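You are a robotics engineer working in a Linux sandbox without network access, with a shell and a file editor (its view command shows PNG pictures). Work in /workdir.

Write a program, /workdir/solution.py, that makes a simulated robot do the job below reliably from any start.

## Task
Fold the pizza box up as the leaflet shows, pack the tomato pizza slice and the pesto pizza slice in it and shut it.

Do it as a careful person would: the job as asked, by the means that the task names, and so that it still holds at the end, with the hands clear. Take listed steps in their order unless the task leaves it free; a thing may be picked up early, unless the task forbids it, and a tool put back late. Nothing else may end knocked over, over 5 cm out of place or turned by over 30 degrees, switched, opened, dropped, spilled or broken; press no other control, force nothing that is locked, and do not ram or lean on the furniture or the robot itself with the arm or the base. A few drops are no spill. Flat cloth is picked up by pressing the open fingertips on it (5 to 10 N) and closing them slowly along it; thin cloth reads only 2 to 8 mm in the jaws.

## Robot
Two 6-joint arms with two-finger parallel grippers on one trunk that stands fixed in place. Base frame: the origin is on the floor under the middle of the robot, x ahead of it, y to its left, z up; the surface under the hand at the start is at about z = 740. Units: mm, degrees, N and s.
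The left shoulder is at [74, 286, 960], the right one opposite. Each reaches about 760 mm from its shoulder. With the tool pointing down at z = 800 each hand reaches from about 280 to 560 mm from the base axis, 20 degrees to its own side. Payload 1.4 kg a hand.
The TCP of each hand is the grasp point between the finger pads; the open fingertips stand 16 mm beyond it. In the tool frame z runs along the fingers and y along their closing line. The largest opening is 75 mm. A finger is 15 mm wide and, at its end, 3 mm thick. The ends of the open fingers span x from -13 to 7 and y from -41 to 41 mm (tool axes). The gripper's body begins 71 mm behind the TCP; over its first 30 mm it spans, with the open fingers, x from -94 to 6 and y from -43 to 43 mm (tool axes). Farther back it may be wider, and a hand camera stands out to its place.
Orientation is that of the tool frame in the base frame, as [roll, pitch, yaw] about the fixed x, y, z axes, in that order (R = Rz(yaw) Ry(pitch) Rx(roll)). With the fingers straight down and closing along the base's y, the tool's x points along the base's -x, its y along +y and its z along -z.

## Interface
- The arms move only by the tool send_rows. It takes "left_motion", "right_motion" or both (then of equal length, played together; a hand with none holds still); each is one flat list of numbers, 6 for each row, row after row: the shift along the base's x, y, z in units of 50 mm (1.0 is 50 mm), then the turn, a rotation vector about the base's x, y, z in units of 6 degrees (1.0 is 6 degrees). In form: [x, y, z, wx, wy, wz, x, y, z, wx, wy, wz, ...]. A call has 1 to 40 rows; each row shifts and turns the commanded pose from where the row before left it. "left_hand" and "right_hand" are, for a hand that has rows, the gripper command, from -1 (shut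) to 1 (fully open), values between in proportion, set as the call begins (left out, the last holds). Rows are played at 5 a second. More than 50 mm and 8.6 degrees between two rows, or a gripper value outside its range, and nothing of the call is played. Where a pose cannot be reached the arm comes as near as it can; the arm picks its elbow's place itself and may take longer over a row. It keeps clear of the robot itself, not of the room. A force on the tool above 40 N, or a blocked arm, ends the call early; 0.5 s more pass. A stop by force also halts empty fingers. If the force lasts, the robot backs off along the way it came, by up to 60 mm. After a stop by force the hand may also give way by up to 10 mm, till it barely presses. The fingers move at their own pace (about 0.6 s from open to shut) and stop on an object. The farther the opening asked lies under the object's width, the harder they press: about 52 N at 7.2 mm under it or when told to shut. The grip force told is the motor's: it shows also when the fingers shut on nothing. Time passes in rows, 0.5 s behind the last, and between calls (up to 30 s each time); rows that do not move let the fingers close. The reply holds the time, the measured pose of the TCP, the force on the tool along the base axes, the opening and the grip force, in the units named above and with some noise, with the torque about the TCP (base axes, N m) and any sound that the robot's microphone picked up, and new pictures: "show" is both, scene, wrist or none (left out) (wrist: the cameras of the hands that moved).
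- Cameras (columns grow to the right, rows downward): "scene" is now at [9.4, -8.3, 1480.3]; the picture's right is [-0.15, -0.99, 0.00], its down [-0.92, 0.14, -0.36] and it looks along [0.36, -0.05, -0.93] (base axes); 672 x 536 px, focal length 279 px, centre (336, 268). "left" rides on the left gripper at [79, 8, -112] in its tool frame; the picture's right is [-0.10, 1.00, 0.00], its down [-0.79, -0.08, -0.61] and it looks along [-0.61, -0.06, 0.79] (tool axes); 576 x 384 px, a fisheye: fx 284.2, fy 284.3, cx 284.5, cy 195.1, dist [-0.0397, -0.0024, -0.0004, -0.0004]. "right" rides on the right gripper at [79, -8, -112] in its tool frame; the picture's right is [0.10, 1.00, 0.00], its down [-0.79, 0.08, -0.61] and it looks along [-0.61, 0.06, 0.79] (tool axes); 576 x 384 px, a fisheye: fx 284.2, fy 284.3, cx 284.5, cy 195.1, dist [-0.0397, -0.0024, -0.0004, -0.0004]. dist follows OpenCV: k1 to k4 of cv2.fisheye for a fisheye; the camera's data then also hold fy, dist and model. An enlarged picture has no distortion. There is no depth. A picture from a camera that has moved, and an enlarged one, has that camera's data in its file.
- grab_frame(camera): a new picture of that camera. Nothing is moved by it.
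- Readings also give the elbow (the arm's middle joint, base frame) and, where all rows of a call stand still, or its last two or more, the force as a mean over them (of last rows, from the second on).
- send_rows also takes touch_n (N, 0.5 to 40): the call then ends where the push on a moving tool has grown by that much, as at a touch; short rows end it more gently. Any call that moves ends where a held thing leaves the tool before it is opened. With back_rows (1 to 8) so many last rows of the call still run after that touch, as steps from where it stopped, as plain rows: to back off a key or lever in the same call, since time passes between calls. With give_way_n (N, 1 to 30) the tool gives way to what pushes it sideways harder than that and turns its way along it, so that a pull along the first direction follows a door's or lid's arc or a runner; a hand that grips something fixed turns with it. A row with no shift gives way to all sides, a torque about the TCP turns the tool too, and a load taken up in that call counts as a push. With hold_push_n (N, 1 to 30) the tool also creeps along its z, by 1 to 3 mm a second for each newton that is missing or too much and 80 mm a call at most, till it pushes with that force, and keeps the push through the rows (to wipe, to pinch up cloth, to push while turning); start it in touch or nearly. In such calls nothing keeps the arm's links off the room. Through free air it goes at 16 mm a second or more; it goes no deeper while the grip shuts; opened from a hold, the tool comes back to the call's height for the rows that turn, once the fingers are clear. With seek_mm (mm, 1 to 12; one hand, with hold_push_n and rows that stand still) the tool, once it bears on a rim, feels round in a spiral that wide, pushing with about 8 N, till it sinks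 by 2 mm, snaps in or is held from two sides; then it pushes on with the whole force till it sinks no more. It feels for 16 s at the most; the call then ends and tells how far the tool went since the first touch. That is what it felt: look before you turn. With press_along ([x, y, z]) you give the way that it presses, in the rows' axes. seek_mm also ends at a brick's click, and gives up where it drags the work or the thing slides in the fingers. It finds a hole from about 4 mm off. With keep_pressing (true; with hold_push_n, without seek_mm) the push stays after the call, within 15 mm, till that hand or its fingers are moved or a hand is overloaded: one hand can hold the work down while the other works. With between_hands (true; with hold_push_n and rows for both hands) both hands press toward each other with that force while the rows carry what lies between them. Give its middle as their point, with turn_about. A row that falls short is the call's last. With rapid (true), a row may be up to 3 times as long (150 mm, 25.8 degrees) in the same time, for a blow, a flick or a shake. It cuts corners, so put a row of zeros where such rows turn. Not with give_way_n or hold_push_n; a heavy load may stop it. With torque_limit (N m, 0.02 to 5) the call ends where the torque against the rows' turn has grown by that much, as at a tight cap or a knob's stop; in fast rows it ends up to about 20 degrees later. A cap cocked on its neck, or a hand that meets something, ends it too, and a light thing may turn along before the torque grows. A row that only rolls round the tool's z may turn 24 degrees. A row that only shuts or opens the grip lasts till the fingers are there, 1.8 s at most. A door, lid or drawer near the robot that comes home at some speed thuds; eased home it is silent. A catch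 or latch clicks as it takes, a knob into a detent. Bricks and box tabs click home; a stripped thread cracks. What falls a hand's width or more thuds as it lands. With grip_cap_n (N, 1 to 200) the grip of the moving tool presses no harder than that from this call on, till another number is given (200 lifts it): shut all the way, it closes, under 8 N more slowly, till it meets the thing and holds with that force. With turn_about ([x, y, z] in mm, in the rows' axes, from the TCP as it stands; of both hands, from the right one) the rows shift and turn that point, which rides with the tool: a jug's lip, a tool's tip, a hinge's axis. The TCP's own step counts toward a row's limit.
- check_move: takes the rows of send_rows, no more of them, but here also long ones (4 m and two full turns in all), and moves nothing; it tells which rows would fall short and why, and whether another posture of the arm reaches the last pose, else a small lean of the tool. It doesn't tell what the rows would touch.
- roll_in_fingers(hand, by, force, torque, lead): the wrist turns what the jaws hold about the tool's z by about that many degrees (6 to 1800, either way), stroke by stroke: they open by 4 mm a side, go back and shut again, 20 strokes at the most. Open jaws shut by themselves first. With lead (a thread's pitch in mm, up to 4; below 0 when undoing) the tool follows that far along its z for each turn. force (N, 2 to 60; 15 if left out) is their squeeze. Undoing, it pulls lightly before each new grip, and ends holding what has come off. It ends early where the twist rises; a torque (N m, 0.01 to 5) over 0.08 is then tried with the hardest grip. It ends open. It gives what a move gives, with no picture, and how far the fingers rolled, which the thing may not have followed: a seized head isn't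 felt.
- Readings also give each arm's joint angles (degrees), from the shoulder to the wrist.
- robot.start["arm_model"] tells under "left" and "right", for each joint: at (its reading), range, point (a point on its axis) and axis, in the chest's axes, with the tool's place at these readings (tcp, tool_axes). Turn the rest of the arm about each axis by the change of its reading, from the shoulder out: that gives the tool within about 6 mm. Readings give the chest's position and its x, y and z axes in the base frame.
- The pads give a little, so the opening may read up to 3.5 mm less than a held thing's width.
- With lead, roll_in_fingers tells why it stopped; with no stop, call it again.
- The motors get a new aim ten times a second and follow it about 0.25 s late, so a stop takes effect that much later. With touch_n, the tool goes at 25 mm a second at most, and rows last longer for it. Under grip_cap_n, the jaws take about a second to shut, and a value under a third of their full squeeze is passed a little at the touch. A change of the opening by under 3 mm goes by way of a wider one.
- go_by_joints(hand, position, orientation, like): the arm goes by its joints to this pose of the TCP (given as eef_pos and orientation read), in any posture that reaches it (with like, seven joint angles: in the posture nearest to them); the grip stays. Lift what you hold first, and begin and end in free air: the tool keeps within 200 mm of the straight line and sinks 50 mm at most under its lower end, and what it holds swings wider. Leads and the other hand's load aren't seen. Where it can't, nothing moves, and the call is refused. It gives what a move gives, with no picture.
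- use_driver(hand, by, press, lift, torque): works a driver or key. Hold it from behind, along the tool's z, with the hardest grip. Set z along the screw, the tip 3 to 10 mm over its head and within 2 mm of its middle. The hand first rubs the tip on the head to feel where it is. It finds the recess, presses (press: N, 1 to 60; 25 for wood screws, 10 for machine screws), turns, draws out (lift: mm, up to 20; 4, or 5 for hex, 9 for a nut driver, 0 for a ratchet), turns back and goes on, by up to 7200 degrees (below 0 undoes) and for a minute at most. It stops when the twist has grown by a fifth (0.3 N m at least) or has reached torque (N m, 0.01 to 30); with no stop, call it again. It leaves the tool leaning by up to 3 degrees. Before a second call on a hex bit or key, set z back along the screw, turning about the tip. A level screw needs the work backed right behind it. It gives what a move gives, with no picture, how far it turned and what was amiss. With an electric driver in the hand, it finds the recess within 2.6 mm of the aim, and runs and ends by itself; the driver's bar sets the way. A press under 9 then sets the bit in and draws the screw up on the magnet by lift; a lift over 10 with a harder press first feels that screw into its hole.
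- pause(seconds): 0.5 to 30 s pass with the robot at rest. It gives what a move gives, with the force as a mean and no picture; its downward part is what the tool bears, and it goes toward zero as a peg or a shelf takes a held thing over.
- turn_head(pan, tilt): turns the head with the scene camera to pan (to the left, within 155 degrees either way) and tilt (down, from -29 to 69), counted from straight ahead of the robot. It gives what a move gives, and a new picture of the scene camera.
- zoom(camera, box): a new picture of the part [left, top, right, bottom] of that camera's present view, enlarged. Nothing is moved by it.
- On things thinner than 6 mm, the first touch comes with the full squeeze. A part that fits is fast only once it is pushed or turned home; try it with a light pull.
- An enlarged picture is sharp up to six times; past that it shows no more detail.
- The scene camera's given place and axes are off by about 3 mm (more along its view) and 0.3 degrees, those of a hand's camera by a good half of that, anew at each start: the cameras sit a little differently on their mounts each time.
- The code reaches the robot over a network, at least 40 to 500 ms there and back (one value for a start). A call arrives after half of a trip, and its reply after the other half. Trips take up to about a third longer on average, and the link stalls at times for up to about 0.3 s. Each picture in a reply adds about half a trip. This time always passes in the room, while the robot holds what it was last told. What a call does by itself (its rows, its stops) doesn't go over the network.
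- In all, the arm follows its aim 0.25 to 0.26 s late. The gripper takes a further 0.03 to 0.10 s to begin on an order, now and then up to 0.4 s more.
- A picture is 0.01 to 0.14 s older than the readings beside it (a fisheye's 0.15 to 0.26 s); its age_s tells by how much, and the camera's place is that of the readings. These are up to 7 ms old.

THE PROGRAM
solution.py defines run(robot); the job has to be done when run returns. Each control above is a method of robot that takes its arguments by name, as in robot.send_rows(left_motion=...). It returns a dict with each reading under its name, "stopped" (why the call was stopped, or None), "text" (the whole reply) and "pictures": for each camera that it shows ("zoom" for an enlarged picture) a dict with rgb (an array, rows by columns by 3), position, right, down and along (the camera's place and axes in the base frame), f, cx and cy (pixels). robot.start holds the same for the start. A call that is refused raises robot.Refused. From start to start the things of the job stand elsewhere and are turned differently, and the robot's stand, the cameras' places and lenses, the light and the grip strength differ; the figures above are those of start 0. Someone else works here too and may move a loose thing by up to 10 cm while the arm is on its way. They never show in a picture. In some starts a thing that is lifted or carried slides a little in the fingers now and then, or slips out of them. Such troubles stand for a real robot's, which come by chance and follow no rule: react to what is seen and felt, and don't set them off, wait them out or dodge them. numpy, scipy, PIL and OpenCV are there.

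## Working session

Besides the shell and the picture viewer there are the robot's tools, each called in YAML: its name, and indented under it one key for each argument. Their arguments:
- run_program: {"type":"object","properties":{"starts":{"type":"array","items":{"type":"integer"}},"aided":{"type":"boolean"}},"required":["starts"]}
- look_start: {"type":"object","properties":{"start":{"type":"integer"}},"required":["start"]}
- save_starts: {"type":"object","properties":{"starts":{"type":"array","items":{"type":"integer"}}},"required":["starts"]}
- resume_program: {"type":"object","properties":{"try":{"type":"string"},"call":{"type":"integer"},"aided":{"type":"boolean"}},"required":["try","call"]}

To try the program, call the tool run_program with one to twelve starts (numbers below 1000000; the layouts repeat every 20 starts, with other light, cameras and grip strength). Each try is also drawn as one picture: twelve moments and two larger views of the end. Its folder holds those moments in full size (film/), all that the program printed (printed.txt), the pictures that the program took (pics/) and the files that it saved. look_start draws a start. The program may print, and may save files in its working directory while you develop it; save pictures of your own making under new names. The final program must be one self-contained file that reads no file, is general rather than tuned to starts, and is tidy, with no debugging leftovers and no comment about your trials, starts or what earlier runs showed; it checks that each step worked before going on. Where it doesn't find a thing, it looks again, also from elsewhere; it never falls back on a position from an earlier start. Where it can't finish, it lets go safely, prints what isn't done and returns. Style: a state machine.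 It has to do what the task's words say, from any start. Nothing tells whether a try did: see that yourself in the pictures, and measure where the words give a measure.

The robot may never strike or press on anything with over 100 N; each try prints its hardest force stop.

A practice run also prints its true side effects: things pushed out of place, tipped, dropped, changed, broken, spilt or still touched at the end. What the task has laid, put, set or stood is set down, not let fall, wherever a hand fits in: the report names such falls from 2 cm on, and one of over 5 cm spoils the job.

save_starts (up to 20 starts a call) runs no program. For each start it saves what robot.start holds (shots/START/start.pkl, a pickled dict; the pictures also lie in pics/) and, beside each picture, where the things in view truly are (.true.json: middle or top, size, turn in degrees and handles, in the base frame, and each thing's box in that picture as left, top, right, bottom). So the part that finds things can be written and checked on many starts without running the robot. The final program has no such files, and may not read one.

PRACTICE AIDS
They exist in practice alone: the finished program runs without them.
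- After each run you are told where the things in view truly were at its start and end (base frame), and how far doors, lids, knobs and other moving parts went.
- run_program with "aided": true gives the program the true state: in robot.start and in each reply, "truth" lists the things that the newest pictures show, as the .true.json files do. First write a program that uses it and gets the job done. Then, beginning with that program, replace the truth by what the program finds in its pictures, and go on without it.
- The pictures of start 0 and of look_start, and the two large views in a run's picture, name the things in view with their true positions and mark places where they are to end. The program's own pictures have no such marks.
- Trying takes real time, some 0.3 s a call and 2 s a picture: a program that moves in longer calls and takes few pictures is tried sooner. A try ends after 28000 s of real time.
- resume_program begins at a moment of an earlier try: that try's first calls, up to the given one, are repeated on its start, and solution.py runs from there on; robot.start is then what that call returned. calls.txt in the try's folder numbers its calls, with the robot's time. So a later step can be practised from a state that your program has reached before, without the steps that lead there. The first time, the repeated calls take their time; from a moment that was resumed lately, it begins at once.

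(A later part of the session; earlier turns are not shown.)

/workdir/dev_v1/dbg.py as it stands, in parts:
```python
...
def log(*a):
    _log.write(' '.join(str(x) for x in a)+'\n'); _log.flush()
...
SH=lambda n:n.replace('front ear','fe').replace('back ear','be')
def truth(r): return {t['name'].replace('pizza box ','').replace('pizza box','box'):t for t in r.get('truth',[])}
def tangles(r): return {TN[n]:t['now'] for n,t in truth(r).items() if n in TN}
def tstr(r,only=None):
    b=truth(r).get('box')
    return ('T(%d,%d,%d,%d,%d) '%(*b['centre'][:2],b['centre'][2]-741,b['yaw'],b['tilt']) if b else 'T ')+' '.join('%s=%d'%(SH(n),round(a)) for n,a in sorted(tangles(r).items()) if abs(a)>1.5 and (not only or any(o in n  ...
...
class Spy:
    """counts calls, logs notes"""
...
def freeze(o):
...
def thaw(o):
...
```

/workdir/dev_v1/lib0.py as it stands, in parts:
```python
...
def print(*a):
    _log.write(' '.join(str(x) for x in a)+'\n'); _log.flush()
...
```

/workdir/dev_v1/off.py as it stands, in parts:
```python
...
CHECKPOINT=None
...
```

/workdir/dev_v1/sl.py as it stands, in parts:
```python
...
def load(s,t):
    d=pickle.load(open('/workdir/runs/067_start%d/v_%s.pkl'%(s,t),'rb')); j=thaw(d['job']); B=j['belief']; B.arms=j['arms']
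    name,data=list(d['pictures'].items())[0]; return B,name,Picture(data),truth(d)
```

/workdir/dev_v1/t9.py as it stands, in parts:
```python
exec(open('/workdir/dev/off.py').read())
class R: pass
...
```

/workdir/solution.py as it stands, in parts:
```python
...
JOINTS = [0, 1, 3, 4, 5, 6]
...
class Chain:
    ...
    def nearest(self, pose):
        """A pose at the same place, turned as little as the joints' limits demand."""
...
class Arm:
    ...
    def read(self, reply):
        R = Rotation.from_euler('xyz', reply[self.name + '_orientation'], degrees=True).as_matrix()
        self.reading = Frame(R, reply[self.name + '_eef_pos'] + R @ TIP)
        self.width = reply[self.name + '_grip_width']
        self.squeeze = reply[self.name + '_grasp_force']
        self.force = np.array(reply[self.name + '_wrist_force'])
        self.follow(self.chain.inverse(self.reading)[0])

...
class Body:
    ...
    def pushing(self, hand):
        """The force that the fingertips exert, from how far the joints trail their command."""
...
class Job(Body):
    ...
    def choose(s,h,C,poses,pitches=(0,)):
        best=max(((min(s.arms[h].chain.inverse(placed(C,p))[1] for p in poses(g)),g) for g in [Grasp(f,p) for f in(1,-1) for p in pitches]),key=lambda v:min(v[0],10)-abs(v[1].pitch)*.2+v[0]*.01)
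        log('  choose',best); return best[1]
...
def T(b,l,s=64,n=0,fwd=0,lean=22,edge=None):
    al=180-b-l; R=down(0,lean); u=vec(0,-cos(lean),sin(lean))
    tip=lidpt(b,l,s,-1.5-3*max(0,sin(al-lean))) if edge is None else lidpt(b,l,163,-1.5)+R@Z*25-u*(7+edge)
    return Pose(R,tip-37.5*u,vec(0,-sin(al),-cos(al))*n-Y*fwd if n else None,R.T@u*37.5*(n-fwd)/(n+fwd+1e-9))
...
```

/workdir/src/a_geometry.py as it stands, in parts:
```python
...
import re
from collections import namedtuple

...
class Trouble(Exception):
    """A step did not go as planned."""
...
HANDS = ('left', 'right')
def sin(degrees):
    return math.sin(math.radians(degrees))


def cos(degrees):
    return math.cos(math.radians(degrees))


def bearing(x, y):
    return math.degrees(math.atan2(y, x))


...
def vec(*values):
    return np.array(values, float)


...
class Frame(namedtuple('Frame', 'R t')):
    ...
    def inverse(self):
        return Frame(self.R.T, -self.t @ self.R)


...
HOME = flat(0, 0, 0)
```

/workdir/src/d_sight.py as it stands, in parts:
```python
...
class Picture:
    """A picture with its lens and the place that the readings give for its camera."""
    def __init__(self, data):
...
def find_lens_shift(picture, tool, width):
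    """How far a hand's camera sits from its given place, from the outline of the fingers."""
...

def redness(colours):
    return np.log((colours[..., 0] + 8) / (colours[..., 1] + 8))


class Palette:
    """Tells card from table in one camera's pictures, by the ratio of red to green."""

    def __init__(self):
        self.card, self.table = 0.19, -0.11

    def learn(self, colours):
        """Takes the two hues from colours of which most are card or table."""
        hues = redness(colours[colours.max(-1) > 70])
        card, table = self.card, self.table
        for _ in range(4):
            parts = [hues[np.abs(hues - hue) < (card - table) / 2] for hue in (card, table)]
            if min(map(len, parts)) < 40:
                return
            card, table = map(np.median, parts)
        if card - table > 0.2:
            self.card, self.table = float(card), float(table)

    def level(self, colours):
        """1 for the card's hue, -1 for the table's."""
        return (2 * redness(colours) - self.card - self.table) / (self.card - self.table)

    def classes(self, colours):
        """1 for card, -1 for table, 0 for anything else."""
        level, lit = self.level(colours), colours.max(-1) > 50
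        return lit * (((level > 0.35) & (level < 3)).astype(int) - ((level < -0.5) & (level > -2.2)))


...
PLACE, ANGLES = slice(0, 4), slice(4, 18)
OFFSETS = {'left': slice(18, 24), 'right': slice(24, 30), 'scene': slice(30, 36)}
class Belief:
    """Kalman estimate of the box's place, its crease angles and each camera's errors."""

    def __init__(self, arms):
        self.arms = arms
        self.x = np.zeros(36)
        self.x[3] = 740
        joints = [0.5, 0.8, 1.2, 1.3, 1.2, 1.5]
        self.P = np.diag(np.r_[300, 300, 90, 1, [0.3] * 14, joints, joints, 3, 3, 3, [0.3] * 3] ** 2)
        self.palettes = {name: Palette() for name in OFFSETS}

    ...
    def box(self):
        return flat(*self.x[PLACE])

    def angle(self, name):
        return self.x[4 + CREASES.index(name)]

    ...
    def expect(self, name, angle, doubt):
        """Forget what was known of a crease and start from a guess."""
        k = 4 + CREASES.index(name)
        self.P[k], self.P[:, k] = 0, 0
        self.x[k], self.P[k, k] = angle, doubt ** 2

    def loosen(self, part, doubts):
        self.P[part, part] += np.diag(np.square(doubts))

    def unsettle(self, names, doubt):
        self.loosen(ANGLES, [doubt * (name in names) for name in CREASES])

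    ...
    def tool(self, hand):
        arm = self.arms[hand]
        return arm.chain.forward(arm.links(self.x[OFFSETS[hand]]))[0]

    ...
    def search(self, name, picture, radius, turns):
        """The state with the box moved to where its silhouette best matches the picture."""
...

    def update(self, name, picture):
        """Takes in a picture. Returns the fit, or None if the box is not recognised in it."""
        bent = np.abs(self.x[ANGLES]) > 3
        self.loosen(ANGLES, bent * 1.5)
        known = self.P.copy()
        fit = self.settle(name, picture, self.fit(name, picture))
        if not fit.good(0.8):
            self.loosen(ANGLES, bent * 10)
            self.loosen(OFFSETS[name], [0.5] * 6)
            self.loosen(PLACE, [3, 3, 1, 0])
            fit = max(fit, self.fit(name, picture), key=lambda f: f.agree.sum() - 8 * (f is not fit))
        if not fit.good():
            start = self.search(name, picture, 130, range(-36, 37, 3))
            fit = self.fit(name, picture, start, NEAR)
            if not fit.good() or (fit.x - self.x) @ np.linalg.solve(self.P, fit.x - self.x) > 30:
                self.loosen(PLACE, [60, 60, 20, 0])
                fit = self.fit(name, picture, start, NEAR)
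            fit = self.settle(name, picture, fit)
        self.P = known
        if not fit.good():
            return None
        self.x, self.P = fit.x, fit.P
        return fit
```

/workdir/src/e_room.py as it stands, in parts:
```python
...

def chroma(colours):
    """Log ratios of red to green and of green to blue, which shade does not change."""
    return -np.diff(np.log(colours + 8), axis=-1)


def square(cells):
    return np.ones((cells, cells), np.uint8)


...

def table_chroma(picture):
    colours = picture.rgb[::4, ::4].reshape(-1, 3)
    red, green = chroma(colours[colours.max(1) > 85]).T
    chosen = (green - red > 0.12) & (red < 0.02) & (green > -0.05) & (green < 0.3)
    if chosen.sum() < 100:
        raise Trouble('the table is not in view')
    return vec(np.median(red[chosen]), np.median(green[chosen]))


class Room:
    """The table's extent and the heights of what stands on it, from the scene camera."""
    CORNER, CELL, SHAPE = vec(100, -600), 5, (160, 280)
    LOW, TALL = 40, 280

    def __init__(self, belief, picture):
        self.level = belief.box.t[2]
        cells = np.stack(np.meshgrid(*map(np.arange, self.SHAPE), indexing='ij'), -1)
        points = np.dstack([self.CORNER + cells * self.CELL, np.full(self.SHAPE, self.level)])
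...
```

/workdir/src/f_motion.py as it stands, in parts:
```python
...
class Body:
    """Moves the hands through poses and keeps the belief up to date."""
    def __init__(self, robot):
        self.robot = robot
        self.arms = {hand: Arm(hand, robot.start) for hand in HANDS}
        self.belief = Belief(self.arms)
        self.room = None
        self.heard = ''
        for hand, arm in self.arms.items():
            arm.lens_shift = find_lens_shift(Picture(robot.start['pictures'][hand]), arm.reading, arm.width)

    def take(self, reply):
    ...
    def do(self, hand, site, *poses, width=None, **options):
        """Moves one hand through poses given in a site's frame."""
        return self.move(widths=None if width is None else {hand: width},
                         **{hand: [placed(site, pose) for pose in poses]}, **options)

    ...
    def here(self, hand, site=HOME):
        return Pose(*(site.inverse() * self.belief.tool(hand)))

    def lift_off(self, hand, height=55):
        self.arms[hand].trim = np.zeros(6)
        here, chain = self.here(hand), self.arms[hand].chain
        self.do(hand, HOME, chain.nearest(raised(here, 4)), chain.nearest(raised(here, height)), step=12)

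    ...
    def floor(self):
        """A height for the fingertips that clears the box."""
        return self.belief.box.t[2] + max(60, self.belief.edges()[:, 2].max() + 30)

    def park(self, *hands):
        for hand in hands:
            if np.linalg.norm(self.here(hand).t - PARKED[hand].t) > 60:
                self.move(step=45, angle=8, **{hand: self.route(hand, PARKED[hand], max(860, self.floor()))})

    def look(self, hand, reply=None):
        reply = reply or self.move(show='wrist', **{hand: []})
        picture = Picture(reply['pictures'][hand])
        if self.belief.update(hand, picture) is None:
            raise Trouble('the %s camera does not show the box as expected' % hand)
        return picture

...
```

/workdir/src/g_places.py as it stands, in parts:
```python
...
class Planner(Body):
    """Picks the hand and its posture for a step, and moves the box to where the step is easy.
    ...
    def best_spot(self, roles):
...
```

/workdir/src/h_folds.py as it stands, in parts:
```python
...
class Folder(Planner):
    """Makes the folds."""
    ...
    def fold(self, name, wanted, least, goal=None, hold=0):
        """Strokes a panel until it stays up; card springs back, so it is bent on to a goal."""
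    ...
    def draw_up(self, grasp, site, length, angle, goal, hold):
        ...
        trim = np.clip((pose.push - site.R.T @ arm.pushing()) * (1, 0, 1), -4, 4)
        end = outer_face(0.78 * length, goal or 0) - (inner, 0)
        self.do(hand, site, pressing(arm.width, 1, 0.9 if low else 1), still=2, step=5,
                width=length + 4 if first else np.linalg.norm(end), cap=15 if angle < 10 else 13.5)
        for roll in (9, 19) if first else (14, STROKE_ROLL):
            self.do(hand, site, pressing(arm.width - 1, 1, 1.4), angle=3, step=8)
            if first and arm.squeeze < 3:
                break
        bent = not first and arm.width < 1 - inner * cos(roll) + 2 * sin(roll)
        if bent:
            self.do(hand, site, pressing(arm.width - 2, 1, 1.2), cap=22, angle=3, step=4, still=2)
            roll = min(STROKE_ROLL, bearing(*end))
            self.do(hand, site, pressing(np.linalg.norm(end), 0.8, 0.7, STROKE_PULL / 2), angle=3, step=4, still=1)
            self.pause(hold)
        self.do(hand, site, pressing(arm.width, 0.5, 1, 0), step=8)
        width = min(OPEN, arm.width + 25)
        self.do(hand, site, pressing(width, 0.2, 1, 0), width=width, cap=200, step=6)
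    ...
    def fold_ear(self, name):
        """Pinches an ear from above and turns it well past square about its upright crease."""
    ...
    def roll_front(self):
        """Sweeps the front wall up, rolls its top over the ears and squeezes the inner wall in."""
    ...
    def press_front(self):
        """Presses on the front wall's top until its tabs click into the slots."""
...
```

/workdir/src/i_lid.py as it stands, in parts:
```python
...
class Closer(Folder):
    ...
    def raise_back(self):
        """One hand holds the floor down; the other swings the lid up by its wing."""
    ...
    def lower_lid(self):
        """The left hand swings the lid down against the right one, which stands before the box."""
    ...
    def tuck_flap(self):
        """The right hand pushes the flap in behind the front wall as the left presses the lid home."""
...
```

```bash
cd /workdir; python3 - <<'E'
s=open('src/h_folds.py').read()
s=s.replace("bent = not first and arm.width < 1 - inner * cos(roll) + 2 * sin(roll)","bent = not first and arm.width < max(np.linalg.norm(end), -inner) + 4")
open('src/h_folds.py','w').write(s)
r=open('src/e_room.py').read()
a=r.index('def chroma'); b=r.index('def square'); c=r.index('def table_chroma'); d=r.index('class Room')
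ch=r[a:b]
tc='''def table_chroma(picture):
    """The green of the table in a picture."""
    colours = picture.rgb[::4, ::4].reshape(-1, 3)
    red, green = chroma(colours[colours.max(1) > 70]).T
    chosen = (green - red > 0.12) & (red < 0.02) & (green > -0.05) & (green < 0.3)
    return vec(np.median(red[chosen]), np.median(green[chosen])) if chosen.sum() > 100 else vec(-0.1, 0.12)


'''
r=r[:a]+r[b:c]+r[d:]
open('src/e_room.py','w').write(r)
s=open('src/d_sight.py').read()
a=s.index('def redness'); b=s.index('class Palette')
s=s[:a]+ch+'''def redness(colours):
    return chroma(colours[..., :2])[..., 0]


'''+tc+s[b:]
s=s.replace('''    def __init__(self):
        self.card, self.table = 0.19, -0.11
''','''    def __init__(self, picture):
        self.table = float(table_chroma(picture)[0])
        self.card = self.table + 0.3
''')
s=s.replace("def __init__(self, arms):","def __init__(self, arms, pictures):").replace("{name: Palette() for name in OFFSETS}","{name: Palette(pictures[name]) for name in OFFSETS}")
s=s.replace('''    def update(self, name, picture):''','''    def find(self, name, picture, middle):
        """Looks for the box all round a place, turned any way."""
        x, P = self.x.copy(), self.P.copy()
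        self.x[:3] = middle
        self.x = self.search(name, picture, 260, range(-180, 180, 4))
        self.P[:3], self.P[:, :3] = 0, 0
        self.loosen(PLACE, [10, 10, 4, 0])
        fit = self.update(name, picture)
        if fit is None:
            self.x, self.P = x, P
        return fit

    def update(self, name, picture):''')
open('src/d_sight.py','w').write(s)
s=open('src/f_motion.py').read()
s=s.replace('''        self.belief = Belief(self.arms)
''','''        pictures = {name: Picture(data) for name, data in robot.start['pictures'].items()}
        self.belief = Belief(self.arms, pictures)
''').replace("find_lens_shift(Picture(robot.start['pictures'][hand]),","find_lens_shift(pictures[hand],")
open('src/f_motion.py','w').write(s)
E
cat > src/j_pack.py <<'E'
# --------------------------------------------------------------------------- the slices


class Packer(Closer):
    def pack(self, name):
        pass

E
cat > src/k_job.py <<'E'
# --------------------------------------------------------------------------- the job

EARS = ('back ear-', 'back ear+', 'front ear-', 'front ear+')
VIEWS = ((0, 62), (20, 62), (-20, 55))
State = namedtuple('State', 'words creases')
STATES = {
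    'side_walls': State('the side walls are not up', ('side-', 'side+')),
    'ears': State('the ears are not folded in', EARS),
    'front_wall': State('the front wall is not rolled in', ('front', 'top', 'inner')),
    'tabs': State('the tabs are not in their slots', ()),
    'lid_edges': State('the wings and the flap of the lid are not folded', ('wing-', 'wing+', 'flap')),
    'back_wall': State('the back wall is not up', ('back', 'lid')),
    'slices': State('the slices are not both packed', ()),
    'shut': State('the lid is not shut', ('back', 'lid')),
}


class Job(Packer):
    """The state machine. Each state does one step, checks it and returns the next state."""

    def run(self):
        self.pending, state, setbacks = 'side_walls', 'survey', Counter()
        while state != 'done':
            self.pending = state if state in STATES else self.pending
            try:
                state = getattr(self, state)()
            except (Trouble, self.robot.Refused) as trouble:
                print('%s: %s' % (state, trouble))
                setbacks[self.pending] += 1
                if state == 'give_up':
                    break
                state = 'recover' if setbacks[self.pending] <= 6 else 'give_up'

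    def let_go(self):
        for hand, arm in self.arms.items():
            if self.here(hand).t[2] < self.floor() + 15:
                arm.trim = np.zeros(6)
                self.do(hand, HOME, arm.chain.nearest(self.here(hand)), step=6)
                self.do(hand, HOME, width=arm.width + 14, cap=200, still=2)
                self.lift_off(hand, 60)

    def recover(self):
        self.let_go()
        self.belief.unsettle(STATES[self.pending].creases, 20)
        self.belief.loosen(PLACE, [15, 15, 5, 0])
        return 'survey'

    def give_up(self):
        names = list(STATES)
        print('Not done: %s.' % '; '.join(STATES[name].words for name in names[names.index(self.pending):]))
        self.let_go()
        return 'done'

    def survey(self):
        self.park(*HANDS)
        for pan, tilt in VIEWS:
            picture = Picture(self.take(self.robot.turn_head(pan=pan, tilt=tilt))['pictures']['scene'])
            if self.room and self.belief.update('scene', picture) or self.belief.find('scene', picture, HANDY):
                self.room = Room(self.belief, picture)
                return self.pending
        raise Trouble('the box is not found')

    def side_walls(self):
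        for name in ('side-', 'side+'):
            self.fold(name, wanted=89, least=83, goal=148, hold=20)
        return 'ears'

    def ears(self):
        for name in EARS:
            if self.belief.angle(name) < 60:
                self.fold_ear(name)
        return 'front_wall'

    def front_wall(self):
        if self.belief.angle('front') < 15:
            self.fold('top', wanted=20, least=14)
        self.roll_front()
        return 'tabs'

    def tabs(self):
        self.press_front()
        return 'lid_edges'

    def lid_edges(self):
        for name in ('wing-', 'wing+'):
            self.fold(name, wanted=96, least=89, goal=162, hold=8)
        self.fold('flap', wanted=57, least=49, goal=105)
        return 'back_wall'

    def back_wall(self):
        self.raise_back()
        return 'slices'

    def slices(self):
        return 'shut'

    def shut(self):
        self.lower_lid()
        self.tuck_flap()
        self.belief.expect('back', 88, 16)
        self.belief.expect('lid', 92, 16)
        self.belief.expect('flap', 85, 5)
        self.belief.loosen(PLACE, [10, 10, 3, 0])
        self.look('left')
        self.park(*HANDS)
        return 'done'


def run(robot):
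    Job(robot).run()
E
sed -i 's/^from collections import namedtuple/from collections import Counter, namedtuple/' src/a_geometry.py
cat > dev/trace.py <<'E'
# dev tracing
_take,_look,_arr,_stroke,_shift=Body.take,Body.look,Planner.arrange,Folder.stroke,Planner.shift_box
import sys as _sys
VERB=open('verb.txt','w'); LAST={}
def where():
    f=_sys._getframe(2); out=[]
    while f and len(out)<1:
        if f.f_code.co_name not in('take','send','move','do','reach','pause','look','approach','lift_off','park','tk','lk'): out.append('%s:%d'%(f.f_code.co_name,f.f_lineno))
        f=f.f_back
    return out[0]
def tk(s,r):
    _take(s,r); LAST['r']=r if r.get('truth') else LAST.get('r',r); I=s.belief.box.inverse(); o=''
    for h,a in s.arms.items():
        t=I*s.belief.tool(h)
        if t.t[2]<205: o+=' %s%s w%.1f g%.0f F%s'%(h[0],t.t.round().astype(int),a.width,a.squeeze,(I.R@a.pushing()).round().astype(int))
    VERB.write('%d %s%s %s\n'%(s.robot.n,where(),o,tstr(r) if r.get('truth') else '')); VERB.flush(); return r
def diff(s):
    r=LAST['r']; b=truth(r).get('box')
    if not b: return ''
    return 'd(%.0f,%.0f,%.0f) '%tuple(s.belief.x[:3]-(b['centre'][:2]+[b['yaw']]))+' '.join('%s %d/%d'%(SH(n),round(s.belief.angle(n)),round(a)) for n,a in sorted(tangles(r).items()) if abs(a-s.belief.angle(n))>5)
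_upd=Belief.update
def upd(B,name,pic):
    pre=(B.x.copy(),B.P.copy(),freeze(B.palettes),freeze(B.arms)); f=_upd(B,name,pic); n=JOB.robot.n
    pickle.dump((name,pre,LAST['r'].get('truth')),open('look_%d.pkl'%n,'wb'))
    VERB.write('   LOOK %s %s %s\n'%(name,f and '%d/%d'%(f.agree.sum(),f.judged.sum()),diff(JOB))); return f
Belief.update=upd
def arr(s,*roles,**k):
    t=time.time(); o=_arr(s,*roles,**k); VERB.write('   ARRANGE %s at %s %.1fs\n'%(o,s.belief.x[:3],time.time()-t)); LAST['o']=o; return o
def shift(s,goal):
    b=s.belief.x[:3].copy(); _shift(s,goal); log(s.robot.n,'shift',b.round().astype(int),'goal',goal.t[:2],round(bearing(*goal.R[:2,0])),'->',s.belief.x[:3].round().astype(int))
def strk(s,name,goal,hold,along):
    a=s.tilt(name); r=_stroke(s,name,goal,hold,along); T=tangles(LAST['r'])
    log(s.robot.n,'stroke',name,tuple(LAST['o']),'%d->%d'%(a,s.tilt(name)),'true',round(T.get(name,-99)),(round(T.get('inner',-99)) if name=='top' else ''),'bent %d'%goal if r else '',s.belief.x[:3].round().astype(int),diff(s)); return r
Body.take,Planner.arrange,Folder.stroke,Planner.shift_box=tk,arr,strk,shift
def staged(name):
    f=getattr(Job,name)
    def g(s):
        if name in STATES:
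            r=s.robot; s.robot=None; room=s.room; s.room=None; pickle.dump((r.n,LAST['r'].get('time_s'),freeze(s),room and {k:(v.astype(np.uint16) if isinstance(v,np.ndarray) else v) for k,v in room.__dict__.items()}),open('cp_%s_%d.pkl'%(name,r.n),'wb')); s.robot=r; s.room=room
        if name==STOP_AT: return 'done'
        try: r=f(s)
        except Exception as e:
            import traceback
            log(s.robot.n,'TROUBLE in',name,[x.name+':%d'%x.lineno for x in traceback.extract_tb(e.__traceback__) if x.name not in('g','do','move','send','arr','strk')][-3:],str(e)[:150]); raise
        log(s.robot.n,'==',name,'t=%d'%LAST['r'].get('time_s',0),tstr(LAST['r'],STATES[name].creases or ['top'] if name in STATES else ['xx']),diff(s)); return r
    setattr(Job,name,g)
for _n in list(STATES)+['survey','recover']: staged(_n)
def run(robot):
    global JOB
    LAST['r']=robot.start
    if CHECKPOINT:
        import zlib
        cps=pickle.loads(zlib.decompress(base64.b64decode(CHECKPOINT))); q=np.array(robot.start['left_joint angles'])[JOINTS]
        def far(c): return sum(np.abs(thaw(c[1][2]).arms[h].q-np.array(robot.start[h+'_joint angles'])[JOINTS]).sum() for h in HANDS)
        state,(n,t,st,room)=min(cps,key=far); JOB=thaw(st); JOB.robot=Spy(robot,n); JOB.belief.arms=JOB.arms; JOB.room=Room.__new__(Room); JOB.room.__dict__.update(room)
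        JOB.survey=lambda:(JOB.__dict__.pop('survey'),state)[1]
    else: JOB=Job(Spy(robot))
    JOB.run()
E
cat > mk.py <<'E'
import sys,glob,base64,pickle,zlib,os,re
# mk.py final | mk.py dev [stop_at] [checkpoint files...]
s=''.join(open(f).read().strip('\n')+'\n\n\n' for f in sorted(glob.glob('src/*.py')))
if sys.argv[1]!='final':
    cps=[(re.search(r'cp_(.*)_\d+',f).group(1),pickle.load(open(f,'rb'))) for f in sys.argv[3:]]
    cp=base64.b64encode(zlib.compress(pickle.dumps(cps))) if cps else None
    s+='STOP_AT=%r\nCHECKPOINT=%r\n'%(sys.argv[2] if len(sys.argv)>2 else None,cp)+open('dev/dbg.py').read()+open('dev/trace.py').read()
    if os.path.exists('dev/extra.py'): s+=open('dev/extra.py').read()
open('solution.py','w').write(s.rstrip()+'\n')
compile(s,'solution.py','exec')
E
cat > t/plan.py <<'E'
exec(open('/workdir/dev/off.py').read())
class Stop(Exception): pass
class Fake:
    Refused=Stop
for s in map(int,sys.argv[1:]):
    d=pickle.load(open('/workdir/runs/067_start%d/v_scene.pkl'%s,'rb')); f=Fake(); f.start=pickle.load(open('/workdir/shots/%d/start.pkl'%s,'rb'))
    j=Job(f); p=Picture(d['pictures']['scene']); j.belief.find('scene',p,HANDY); j.room=Room(j.belief,p); B=j.belief; out=[]
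    def arrange(*roles,**k):
        t=time.time(); e,spot=j.best_spot(roles); o=[j.choose(spot,r)[1] for r in roles]
        out.append('%s:%d(%d,%d,%d)%s%s'%(tag,e,*spot.t[:2],round(bearing(*spot.R[:2,0])),''.join(x[0][0] if x else '-' for x in o),' %ds'%(time.time()-t) if time.time()-t>2 else '')); B.x[:3]=*spot.t[:2],bearing(*spot.R[:2,0]); raise Stop
    j.arrange=arrange
    def go(t,fn,*a,**after):
        global tag; tag=t
        try: fn(*a)
        except Stop: pass
    for n in('side-','side+'): go(n[0]+n[-1],j.stroke,n,148,0,0); B.expect(n,89,1)
    for n in EARS: B.expect(n,-18,1)
    for n in EARS: go(SH(n),j.fold_ear,n); B.expect(n,88,1)
    go('top',j.stroke,'top',None,0,0); go('front',j.roll_front)
    for n in('front','top','inner'): B.expect(n,90,1)
    go('tabs',j.press_front)
    for n in('wing-','wing+','flap'): go(n[0]+n[-1],j.stroke,n,148,0,0); B.expect(n,60 if n=='flap' else 95,1)
    go('back',j.raise_back); B.expect('back',37,1); go('shut',j.lower_lid)
    print(s,' '.join(out).replace('(345,100,0)','.'))
E
time python3 t/plan.py 0 1 2 3 4 5 7 8 9 10
```

```text
0 s-:7.l s+:7.l be-:7(345,100,-10)l be+:7.l fe-:7.l fe+:7.r top:7.l front:7.lr tabs:7.r w-:7.l w+:7.l fp:7.l back:7.rl shut:7.rl
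1 s-:7(345,120,0)l s+:7.l be-:7(345,100,-10)l be+:7.l fe-:7.l fe+:7.r top:7.l front:7.lr tabs:7.r w-:7.l w+:7.l fp:7.l back:7.rl shut:7.rl
2 s-:7(345,160,0)l s+:7(345,160,0)l be-:7(345,160,0)l be+:7(345,160,0)l fe-:7(345,160,0)l fe+:7(300,160,0)r top:7(345,160,0)l front:7(345,160,10)lr tabs:7.r w-:7.l w+:7.l fp:7.l back:7.rl shut:7(345,100,10)rl
3 s-:7.l s+:7.l be-:7(345,100,-10)l be+:7.l fe-:7.l fe+:7.r top:7.l front:7.lr tabs:7.r w-:7.l w+:7.l fp:7.l back:7.rl shut:7.rl
4 s-:7(345,160,0)l s+:7(345,160,0)l be-:7(345,160,0)l be+:7(345,160,0)l fe-:7(345,160,0)l fe+:7(300,160,0)r top:7(300,160,0)l front:7(345,180,-20)lr tabs:7.r w-:7.l w+:7.l fp:7.l back:7.rl shut:7(345,140,0)rl
5 s-:7(330,140,-20)l s+:7(330,140,-20)l be-:7(330,140,-20)l be+:7(330,140,-20)l fe-:7(330,160,0)l fe+:7(300,140,0)r top:7(345,160,0)l front:7(345,160,-20)lr tabs:7.r w-:7.l w+:7.l fp:7.l back:7.rl shut:7(345,120,0)rl
7 s-:7.l s+:7(330,100,0)l be-:7(330,100,-10)l be+:7(330,100,0)l fe-:7.l fe+:7(330,100,0)r top:7.l front:7.lr tabs:7.r w-:7.l w+:7.l fp:7.l back:7.rl shut:7.rl
8 s-:7(345,100,-10)l s+:7(345,100,-10)l be-:7(345,100,-10)l be+:7(345,100,-10)l fe-:7(330,120,0)l fe+:7(345,100,-10)r top:7(345,100,-10)l front:7(345,100,-10)lr tabs:7.r w-:7.l w+:7.l fp:7.l back:7.rl shut:7.rl
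9 s-:7(345,140,0)l s+:7(345,140,0)l be-:7(345,140,0)l be+:7(345,140,0)l fe-:7(345,140,0)l fe+:7(315,140,0)r top:7(345,140,0)l front:7(345,140,10)lr tabs:7.r w-:7.l w+:7.l fp:7.l back:7.rl shut:7(360,100,0)rl
10 s-:7.l s+:7.l be-:7(345,100,-10)l be+:7.l fe-:7.l fe+:7.r top:7.l front:7.lr tabs:7.r w-:7.l w+:7.l fp:7.l back:7.rl shut:7.rl
real	0m18.123s
user	0m18.095s
sys	0m0.168s
```

```bash
cd /workdir; python3 mk.py dev; git add -A >/dev/null; git -c user.name=a -c user.email=a@b commit -qm "first full program"
```

```text
bash: git: command not found
bash: git: command not found
```

run_program:
  starts: [6,7,2,1]
  aided: true

```text
start 6: the program ran to its end; ended at 432 s after 160 calls; force stops 0; side effects: none; picture: runs/068_start6/film.png
truly, at the start (base frame, mm): pizza box middle [356.0, 120.0, 741.0], turned 1.0 degrees; tomato pizza slice middle [458.0, -245.0, 763.0], turned -113.0 degrees; pizza box inside top [356.0, 122.0, 743.0], turned 1.0 degrees; pesto pizza slice middle [547.0, -290.0, 763.0], turned -120.0 degrees; pizza box lid flap middle [352.0, 421.0, 741.0], turned to 0.0 degrees (shut 90.0, open 0.0); pizza box lid middle [353.0, 326.0, 741.0], turned to 0.0 degrees (shut 90.0, open 0.0); pizza box right lid wing middle [444.0, 330.0, 741.0], turned to 0.0 degrees (shut 90.0, open 0.0); pizza box left lid wing middle [262.0, 327.0, 741.0], turned to 0.0 degrees (shut 90.0, open 0.0); slim beaker middle [400.0, -790.0, 796.0], turned -90.0 degrees; pizza box back wall middle [354.0, 226.0, 741.0], turned to -0.0 degrees (shut 90.0, open 0.0); pizza box right back ear middle [454.0, 226.0, 741.0], turned to 0.0 degrees (shut 90.0, open 0.0); beaker ring middle [256.0, -839.0, 748.0], turned -82.0 degrees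; pizza box left back ear middle [255.0, 223.0, 741.0], turned to 0.0 degrees (shut 90.0, open 0.0); spacer tube middle [430.0, -900.0, 790.0], turned -90.0 degrees; leaflet middle [656.0, 231.0, 873.0], turned -80.0 degrees; serving board middle [502.0, -267.0, 746.0], turned -116.0 degrees
truly, at the end (base frame, mm): pizza box middle [295.0, 119.0, 742.0], turned -9.0 degrees; tomato pizza slice middle [458.0, -245.0, 763.0], turned -113.0 degrees; pizza box inside top [296.0, 121.0, 743.0], turned -9.0 degrees; pesto pizza slice middle [547.0, -290.0, 763.0], turned -120.0 degrees; pizza box right side middle [393.0, 104.0, 749.0], turned to 22.6 degrees (shut 90.0, open 0.0); pizza box right front ear middle [376.0, -1.0, 749.0], turned to 0.4 degrees (shut 90.0, open 0.0); pizza box right back ear middle [409.0, 207.0, 749.0], turned to 0.3 degrees (shut 90.0, open 0.0); pizza box front wall middle [279.0, 15.0, 742.0], turned to 0.3 degrees (shut 90.0, open 0.0); pizza box back wall middle [312.0, 223.0, 742.0], turned to -0.0 degrees (shut 90.0, open 0.0); pizza box wall top middle [276.0, -6.0, 742.0], turned to -0.0 degrees (shut 90.0, open 0.0); pizza box left side middle [213.0, 132.0, 760.0], turned to 85.1 degrees (shut 90.0, open 0.0); pizza box inner wall middle [272.0, -28.0, 742.0], turned to -0.0 degrees (shut 90.0, open 0.0); pizza box left front ear middle [194.0, 28.0, 760.0], turned to -7.9 degrees (shut 90.0, open 0.0); pizza box left back ear middle [227.0, 236.0, 759.0], turned to -7.9 degrees (shut 90.0, open 0.0); pizza box right lid wing middle [418.0, 310.0, 742.0], turned to 0.4 degrees (shut 90.0, open 0.0); pizza box lid middle [328.0, 322.0, 741.0], turned to 0.0 degrees (shut 90.0, open 0.0)
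truly, parts that move: pizza box lid flap turns from 90 (shut) to 0 (open) degrees: 0 at the start, 0 to 0 on the way, 0 at the end; pizza box lid turns from 90 (shut) to 0 (open) degrees: 0 at the start, -0.2 to 0.6 on the way, 0 at the end; pizza box right lid wing turns from 90 (shut) to 0 (open) degrees: 0 at the start, 0 to 0.4 on the way, 0.4 at the end; pizza box left lid wing turns from 90 (shut) to 0 (open) degrees: 0 at the start, 0 to 0.1 on the way, 0.1 at the end; pizza box back wall turns from 90 (shut) to 0 (open) degrees: -0 at the start, -0 to 2.7 on the way, -0 at the end; pizza box right back ear turns from 90 (shut) to 0 (open) degrees: 0 at the start, 0 to 0.4 on the way, 0.3 at the end; pizza box left back ear turns from 90 (shut) to 0 (open) degrees: 0 at the start, -21.8 to 0.1 on the way, -7.9 at the end; pizza box left side turns from 90 (shut) to 0 (open) degrees: 0 at the start, 0 to 143.5 on the way, 85.1 at the end
side_walls: the left camera does not show the box as expected
side_walls: the left camera does not show the box as expected
side_walls: the left camera does not show the box as expected
side_walls: the left camera does not show the box as expected
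side_walls: the left camera does not show the box as expected
side_walls: the left camera does not show the box as expected
side_walls: the left camera does not show the box as expected
Not done: the side walls are not up; the ears are not folded in; the front wall is not rolled in; the tabs are not in their slots; the wings and the flap of the lid are not folded; the back wall is not up; the slices are not both packed; the lid is not shut.

start 7: the program ran to its end; ended at 122 s after 50 calls; force stops 0; side effects: none; picture: runs/068_start7/film.png
truly, at the start (base frame, mm): pizza box middle [251.0, 49.0, 741.0], turned -23.0 degrees; tomato pizza slice middle [309.0, -332.0, 763.0], turned 17.0 degrees; pizza box inside top [251.0, 51.0, 743.0], turned -23.0 degrees; pesto pizza slice middle [286.0, -235.0, 763.0], turned 10.0 degrees; serving board middle [297.0, -283.0, 746.0], turned 14.0 degrees; pizza box lid flap middle [367.0, 327.0, 741.0], turned to 0.0 degrees (shut 90.0, open 0.0); pizza box left lid wing middle [247.0, 276.0, 741.0], turned to 0.0 degrees (shut 90.0, open 0.0); pizza box lid middle [330.0, 238.0, 741.0], turned to 0.0 degrees (shut 90.0, open 0.0); pizza box right front ear middle [301.0, -87.0, 741.0], turned to 0.0 degrees (shut 90.0, open 0.0); pizza box right lid wing middle [415.0, 206.0, 741.0], turned to 0.0 degrees (shut 90.0, open 0.0); pizza box inner wall middle [193.0, -88.0, 741.0], turned to 0.0 degrees (shut 90.0, open 0.0); pizza box left back ear middle [199.0, 184.0, 741.0], turned to 0.0 degrees (shut 90.0, open 0.0); pizza box wall top middle [201.0, -68.0, 741.0], turned to 0.0 degrees (shut 90.0, open 0.0); pizza box back wall middle [291.0, 146.0, 741.0], turned to -0.0 degrees (shut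 90.0, open 0.0); pizza box front wall middle [210.0, -48.0, 741.0], turned to -0.0 degrees (shut 90.0, open 0.0); pizza box right side middle [343.0, 10.0, 741.0], turned to 0.0 degrees (shut 90.0, open 0.0)
truly, at the end (base frame, mm): pizza box middle [314.0, 85.0, 741.0], turned -18.0 degrees; tomato pizza slice middle [309.0, -332.0, 763.0], turned 17.0 degrees; pizza box inside top [315.0, 87.0, 743.0], turned -18.0 degrees; pesto pizza slice middle [286.0, -235.0, 763.0], turned 10.0 degrees; pizza box left side middle [219.0, 115.0, 742.0], turned to 0.3 degrees (shut 90.0, open 0.0); pizza box left back ear middle [251.0, 215.0, 742.0], turned to 0.4 degrees (shut 90.0, open 0.0); pizza box left front ear middle [187.0, 14.0, 742.0], turned to 0.0 degrees (shut 90.0, open 0.0); pizza box back wall middle [346.0, 185.0, 742.0], turned to 0.1 degrees (shut 90.0, open 0.0); pizza box front wall middle [283.0, -15.0, 742.0], turned to 0.3 degrees (shut 90.0, open 0.0); pizza box wall top middle [276.0, -36.0, 742.0], turned to 0.0 degrees (shut 90.0, open 0.0); pizza box inner wall middle [269.0, -57.0, 742.0], turned to -0.0 degrees (shut 90.0, open 0.0); pizza box right side middle [410.0, 55.0, 742.0], turned to 0.3 degrees (shut 90.0, open 0.0); pizza box left lid wing middle [290.0, 311.0, 742.0], turned to 0.0 degrees (shut 90.0, open 0.0); pizza box right back ear middle [441.0, 155.0, 742.0], turned to 0.3 degrees (shut 90.0, open 0.0); pizza box lid middle [376.0, 281.0, 742.0], turned to -0.1 degrees (shut 90.0, open 0.0); pizza box right front ear middle [378.0, -46.0, 742.0], turned to -0.0 degrees (shut 90.0, open 0.0)
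truly, parts that move: pizza box lid flap turns from 90 (shut) to 0 (open) degrees: 0 at the start, 0 to 0 on the way, 0 at the end; pizza box left lid wing turns from 90 (shut) to 0 (open) degrees: 0 at the start, 0 to 0 on the way, 0 at the end; pizza box lid turns from 90 (shut) to 0 (open) degrees: 0 at the start, -0.1 to 0 on the way, -0.1 at the end; pizza box right front ear turns from 90 (shut) to 0 (open) degrees: 0 at the start, 0 to 0 on the way, -0 at the end; pizza box right lid wing turns from 90 (shut) to 0 (open) degrees: 0 at the start, 0 to 0 on the way, -0 at the end; pizza box inner wall turns from 90 (shut) to 0 (open) degrees: 0 at the start, 0 to 0 on the way, -0 at the end; pizza box left back ear turns from 90 (shut) to 0 (open) degrees: 0 at the start, 0 to 0.4 on the way, 0.4 at the end; pizza box wall top turns from 90 (shut) to 0 (open) degrees: 0 at the start, 0 to 0 on the way, 0 at the end
side_walls: the arm fell short of a pose
side_walls: the arm fell short of a pose
side_walls: the arm fell short of a pose
side_walls: the arm fell short of a pose
side_walls: the arm fell short of a pose
side_walls: the arm fell short of a pose
side_walls: the arm fell short of a pose
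Not done: the side walls are not up; the ears are not folded in; the front wall is not rolled in; the tabs are not in their slots; the wings and the flap of the lid are not folded; the back wall is not up; the slices are not both packed; the lid is not shut.

start 2: the program ran to its end; ended at 1217 s after 482 calls; force stops 1, the hardest at 40 N; side effects: none; picture: runs/068_start2/film.png
truly, at the start (base frame, mm): pizza box middle [384.0, 166.0, 741.0], turned 21.0 degrees; tomato pizza slice middle [326.0, -122.0, 763.0], turned 117.0 degrees; pizza box inside top [383.0, 168.0, 743.0], turned 21.0 degrees; pesto pizza slice middle [234.0, -162.0, 763.0], turned 110.0 degrees; serving board middle [280.0, -142.0, 746.0], turned 114.0 degrees; pizza box back wall middle [347.0, 265.0, 741.0], turned to -0.0 degrees (shut 90.0, open 0.0); pizza box left side middle [290.0, 131.0, 741.0], turned to 0.0 degrees (shut 90.0, open 0.0); pizza box left back ear middle [254.0, 229.0, 741.0], turned to 0.0 degrees (shut 90.0, open 0.0); pizza box left front ear middle [327.0, 32.0, 741.0], turned to 0.0 degrees (shut 90.0, open 0.0); pizza box right side middle [478.0, 201.0, 741.0], turned to 0.0 degrees (shut 90.0, open 0.0); pizza box right back ear middle [441.0, 299.0, 741.0], turned to 0.0 degrees (shut 90.0, open 0.0); pizza box front wall middle [421.0, 67.0, 741.0], turned to -0.0 degrees (shut 90.0, open 0.0); pizza box lid middle [312.0, 358.0, 741.0], turned to 0.0 degrees (shut 90.0, open 0.0); pizza box wall top middle [428.0, 47.0, 741.0], turned to 0.0 degrees (shut 90.0, open 0.0); pizza box inner wall middle [436.0, 27.0, 741.0], turned to 0.0 degrees (shut 90.0, open 0.0); pizza box left lid wing middle [226.0, 329.0, 741.0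], turned to 0.0 degrees (shut 90.0, open 0.0)
truly, at the end (base frame, mm): pizza box middle [353.0, 99.0, 741.0], turned 11.0 degrees; tomato pizza slice middle [326.0, -122.0, 763.0], turned 117.0 degrees; pizza box inside top [353.0, 101.0, 743.0], turned 11.0 degrees; pesto pizza slice middle [234.0, -162.0, 763.0], turned 110.0 degrees; slim beaker middle [400.0, -640.0, 796.0], turned -90.0 degrees; beaker ring middle [257.0, -689.0, 748.0], turned -82.0 degrees; pizza box lid middle [336.0, 183.0, 849.0], turned to 53.6 degrees (shut 90.0, open 0.0); spacer tube middle [430.0, -750.0, 790.0], turned -90.0 degrees; pizza box left lid wing middle [263.0, 154.0, 848.0], turned to 87.5 degrees (shut 90.0, open 0.0); pizza box lid flap middle [343.0, 148.0, 935.0], turned to 40.0 degrees (shut 90.0, open 0.0); pizza box back wall middle [334.0, 195.0, 756.0], turned to 53.1 degrees (shut 90.0, open 0.0); pizza box left back ear middle [277.0, 170.0, 760.0], turned to 87.6 degrees (shut 90.0, open 0.0); serving board middle [280.0, -142.0, 746.0], turned 114.0 degrees
truly, parts that move: pizza box back wall turns from 90 (shut) to 0 (open) degrees: -0 at the start, -0.4 to 90.8 on the way, 53.1 at the end; pizza box left side turns from 90 (shut) to 0 (open) degrees: 0 at the start, 0 to 143.3 on the way, 88.9 at the end; pizza box left back ear turns from 90 (shut) to 0 (open) degrees: 0 at the start, -21.1 to 146.6 on the way, 87.6 at the end; pizza box left front ear turns from 90 (shut) to 0 (open) degrees: 0 at the start, -21.1 to 149.6 on the way, 89.4 at the end; pizza box right side turns from 90 (shut) to 0 (open) degrees: 0 at the start, 0 to 139.9 on the way, 88.6 at the end; pizza box right back ear turns from 90 (shut) to 0 (open) degrees: 0 at the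 start, -12.5 to 148.3 on the way, 87.6 at the end; pizza box front wall turns from 90 (shut) to 0 (open) degrees: -0 at the start, -0.1 to 91 on the way, 89.2 at the end; pizza box lid turns from 90 (shut) to 0 (open) degrees: 0 at the start, -0.4 to 89.2 on the way, 53.6 at the end
side_walls: the arm stopped: stopped in row 6 (left hand): the force on the tool passed its limit at 40 N (the readings are from after the stop); the commanded pose is now the measured one

start 1: the program ran to its end; ended at 359 s after 133 calls; force stops 1, the hardest at 40 N; side effects: none; picture: runs/068_start1/film.png
truly, at the start (base frame, mm): pizza box middle [470.0, 170.0, 741.0], turned 14.0 degrees; tomato pizza slice middle [509.0, -116.0, 763.0], turned 141.0 degrees; pizza box inside top [470.0, 171.0, 743.0], turned 14.0 degrees; pesto pizza slice middle [442.0, -190.0, 763.0], turned 134.0 degrees; pizza box left side middle [373.0, 146.0, 741.0], turned to 0.0 degrees (shut 90.0, open 0.0); pizza box left back ear middle [348.0, 247.0, 741.0], turned to 0.0 degrees (shut 90.0, open 0.0); pizza box back wall middle [445.0, 272.0, 741.0], turned to -0.0 degrees (shut 90.0, open 0.0); pizza box left front ear middle [398.0, 43.0, 741.0], turned to 0.0 degrees (shut 90.0, open 0.0); pizza box left lid wing middle [332.0, 350.0, 741.0], turned to 0.0 degrees (shut 90.0, open 0.0); pizza box front wall middle [495.0, 67.0, 741.0], turned to -0.0 degrees (shut 90.0, open 0.0); pizza box lid middle [421.0, 369.0, 741.0], turned to 0.0 degrees (shut 90.0, open 0.0); pizza box wall top middle [500.0, 46.0, 741.0], turned to 0.0 degrees (shut 90.0, open 0.0); pizza box right side middle [567.0, 193.0, 741.0], turned to 0.0 degrees (shut 90.0, open 0.0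); pizza box right back ear middle [542.0, 295.0, 741.0], turned to 0.0 degrees (shut 90.0, open 0.0); pizza box inner wall middle [505.0, 25.0, 741.0], turned to 0.0 degrees (shut 90.0, open 0.0); pizza box right lid wing middle [509.0, 393.0, 741.0], turned to 0.0 degrees (shut 90.0, open 0.0)
truly, at the end (base frame, mm): pizza box middle [324.0, 118.0, 742.0], turned -8.0 degrees; tomato pizza slice middle [520.0, -125.0, 763.0], turned 136.0 degrees; pizza box inside top [324.0, 119.0, 743.0], turned -8.0 degrees; pesto pizza slice middle [448.0, -194.0, 763.0], turned 128.0 degrees; pizza box right side middle [422.0, 103.0, 747.0], turned to 16.7 degrees (shut 90.0, open 0.0); pizza box right front ear middle [407.0, -1.0, 747.0], turned to 0.3 degrees (shut 90.0, open 0.0); pizza box front wall middle [309.0, 14.0, 742.0], turned to 0.8 degrees (shut 90.0, open 0.0); pizza box right back ear middle [437.0, 207.0, 747.0], turned to 0.4 degrees (shut 90.0, open 0.0); pizza box back wall middle [339.0, 222.0, 742.0], turned to -0.0 degrees (shut 90.0, open 0.0); pizza box left side middle [240.0, 130.0, 760.0], turned to 80.2 degrees (shut 90.0, open 0.0); pizza box wall top middle [306.0, -8.0, 742.0], turned to 0.2 degrees (shut 90.0, open 0.0); pizza box inner wall middle [303.0, -29.0, 743.0], turned to 0.1 degrees (shut 90.0, open 0.0); pizza box left front ear middle [225.0, 25.0, 760.0], turned to -1.2 degrees (shut 90.0, open 0.0); pizza box left back ear middle [255.0, 233.0, 759.0], turned to -1.2 degrees (shut 90.0, open 0.0); pizza box lid middle [354.0, 321.0, 741.0], turned to 0.0 degrees (shut 90.0, open 0.0); pizza box right lid wing middle [444.0, 310.0, 742.0], turned to 0.4 degrees (shut 90.0, open 0.0)
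truly, parts that move: pizza box left side turns from 90 (shut) to 0 (open) degrees: 0 at the start, 0 to 135.4 on the way, 80.2 at the end; pizza box left back ear turns from 90 (shut) to 0 (open) degrees: 0 at the start, -2.5 to 0.4 on the way, -1.2 at the end; pizza box back wall turns from 90 (shut) to 0 (open) degrees: -0 at the start, -0 to 2.1 on the way, -0 at the end; pizza box left front ear turns from 90 (shut) to 0 (open) degrees: 0 at the start, -2.5 to 0 on the way, -1.2 at the end; pizza box left lid wing turns from 90 (shut) to 0 (open) degrees: 0 at the start, 0 to 0 on the way, 0 at the end; pizza box front wall turns from 90 (shut) to 0 (open) degrees: -0 at the start, -0 to 1 on the way, 0.8 at the end; pizza box lid turns from 90 (shut) to 0 (open) degrees: 0 at the start, -0.2 to 0.5 on the way, 0 at the end; pizza box wall top turns from 90 (shut) to 0 (open) degrees: 0 at the start, 0 to 0.2 on the way, 0.2 at the end
side_walls: the left camera does not show the box as expected
side_walls: the left camera does not show the box as expected
side_walls: the left camera does not show the box as expected
side_walls: the left camera does not show the box as expected
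side_walls: the left camera does not show the box as expected
side_walls: the left camera does not show the box as expected
side_walls: the left camera does not show the box as expected
Not done: the side walls are not up; the ears are not folded in; the front wall is not rolled in; the tabs are not in their slots; the wings and the flap of the lid are not folded; the back wall is not up; the slices are not both packed; the lid is not shut.
```

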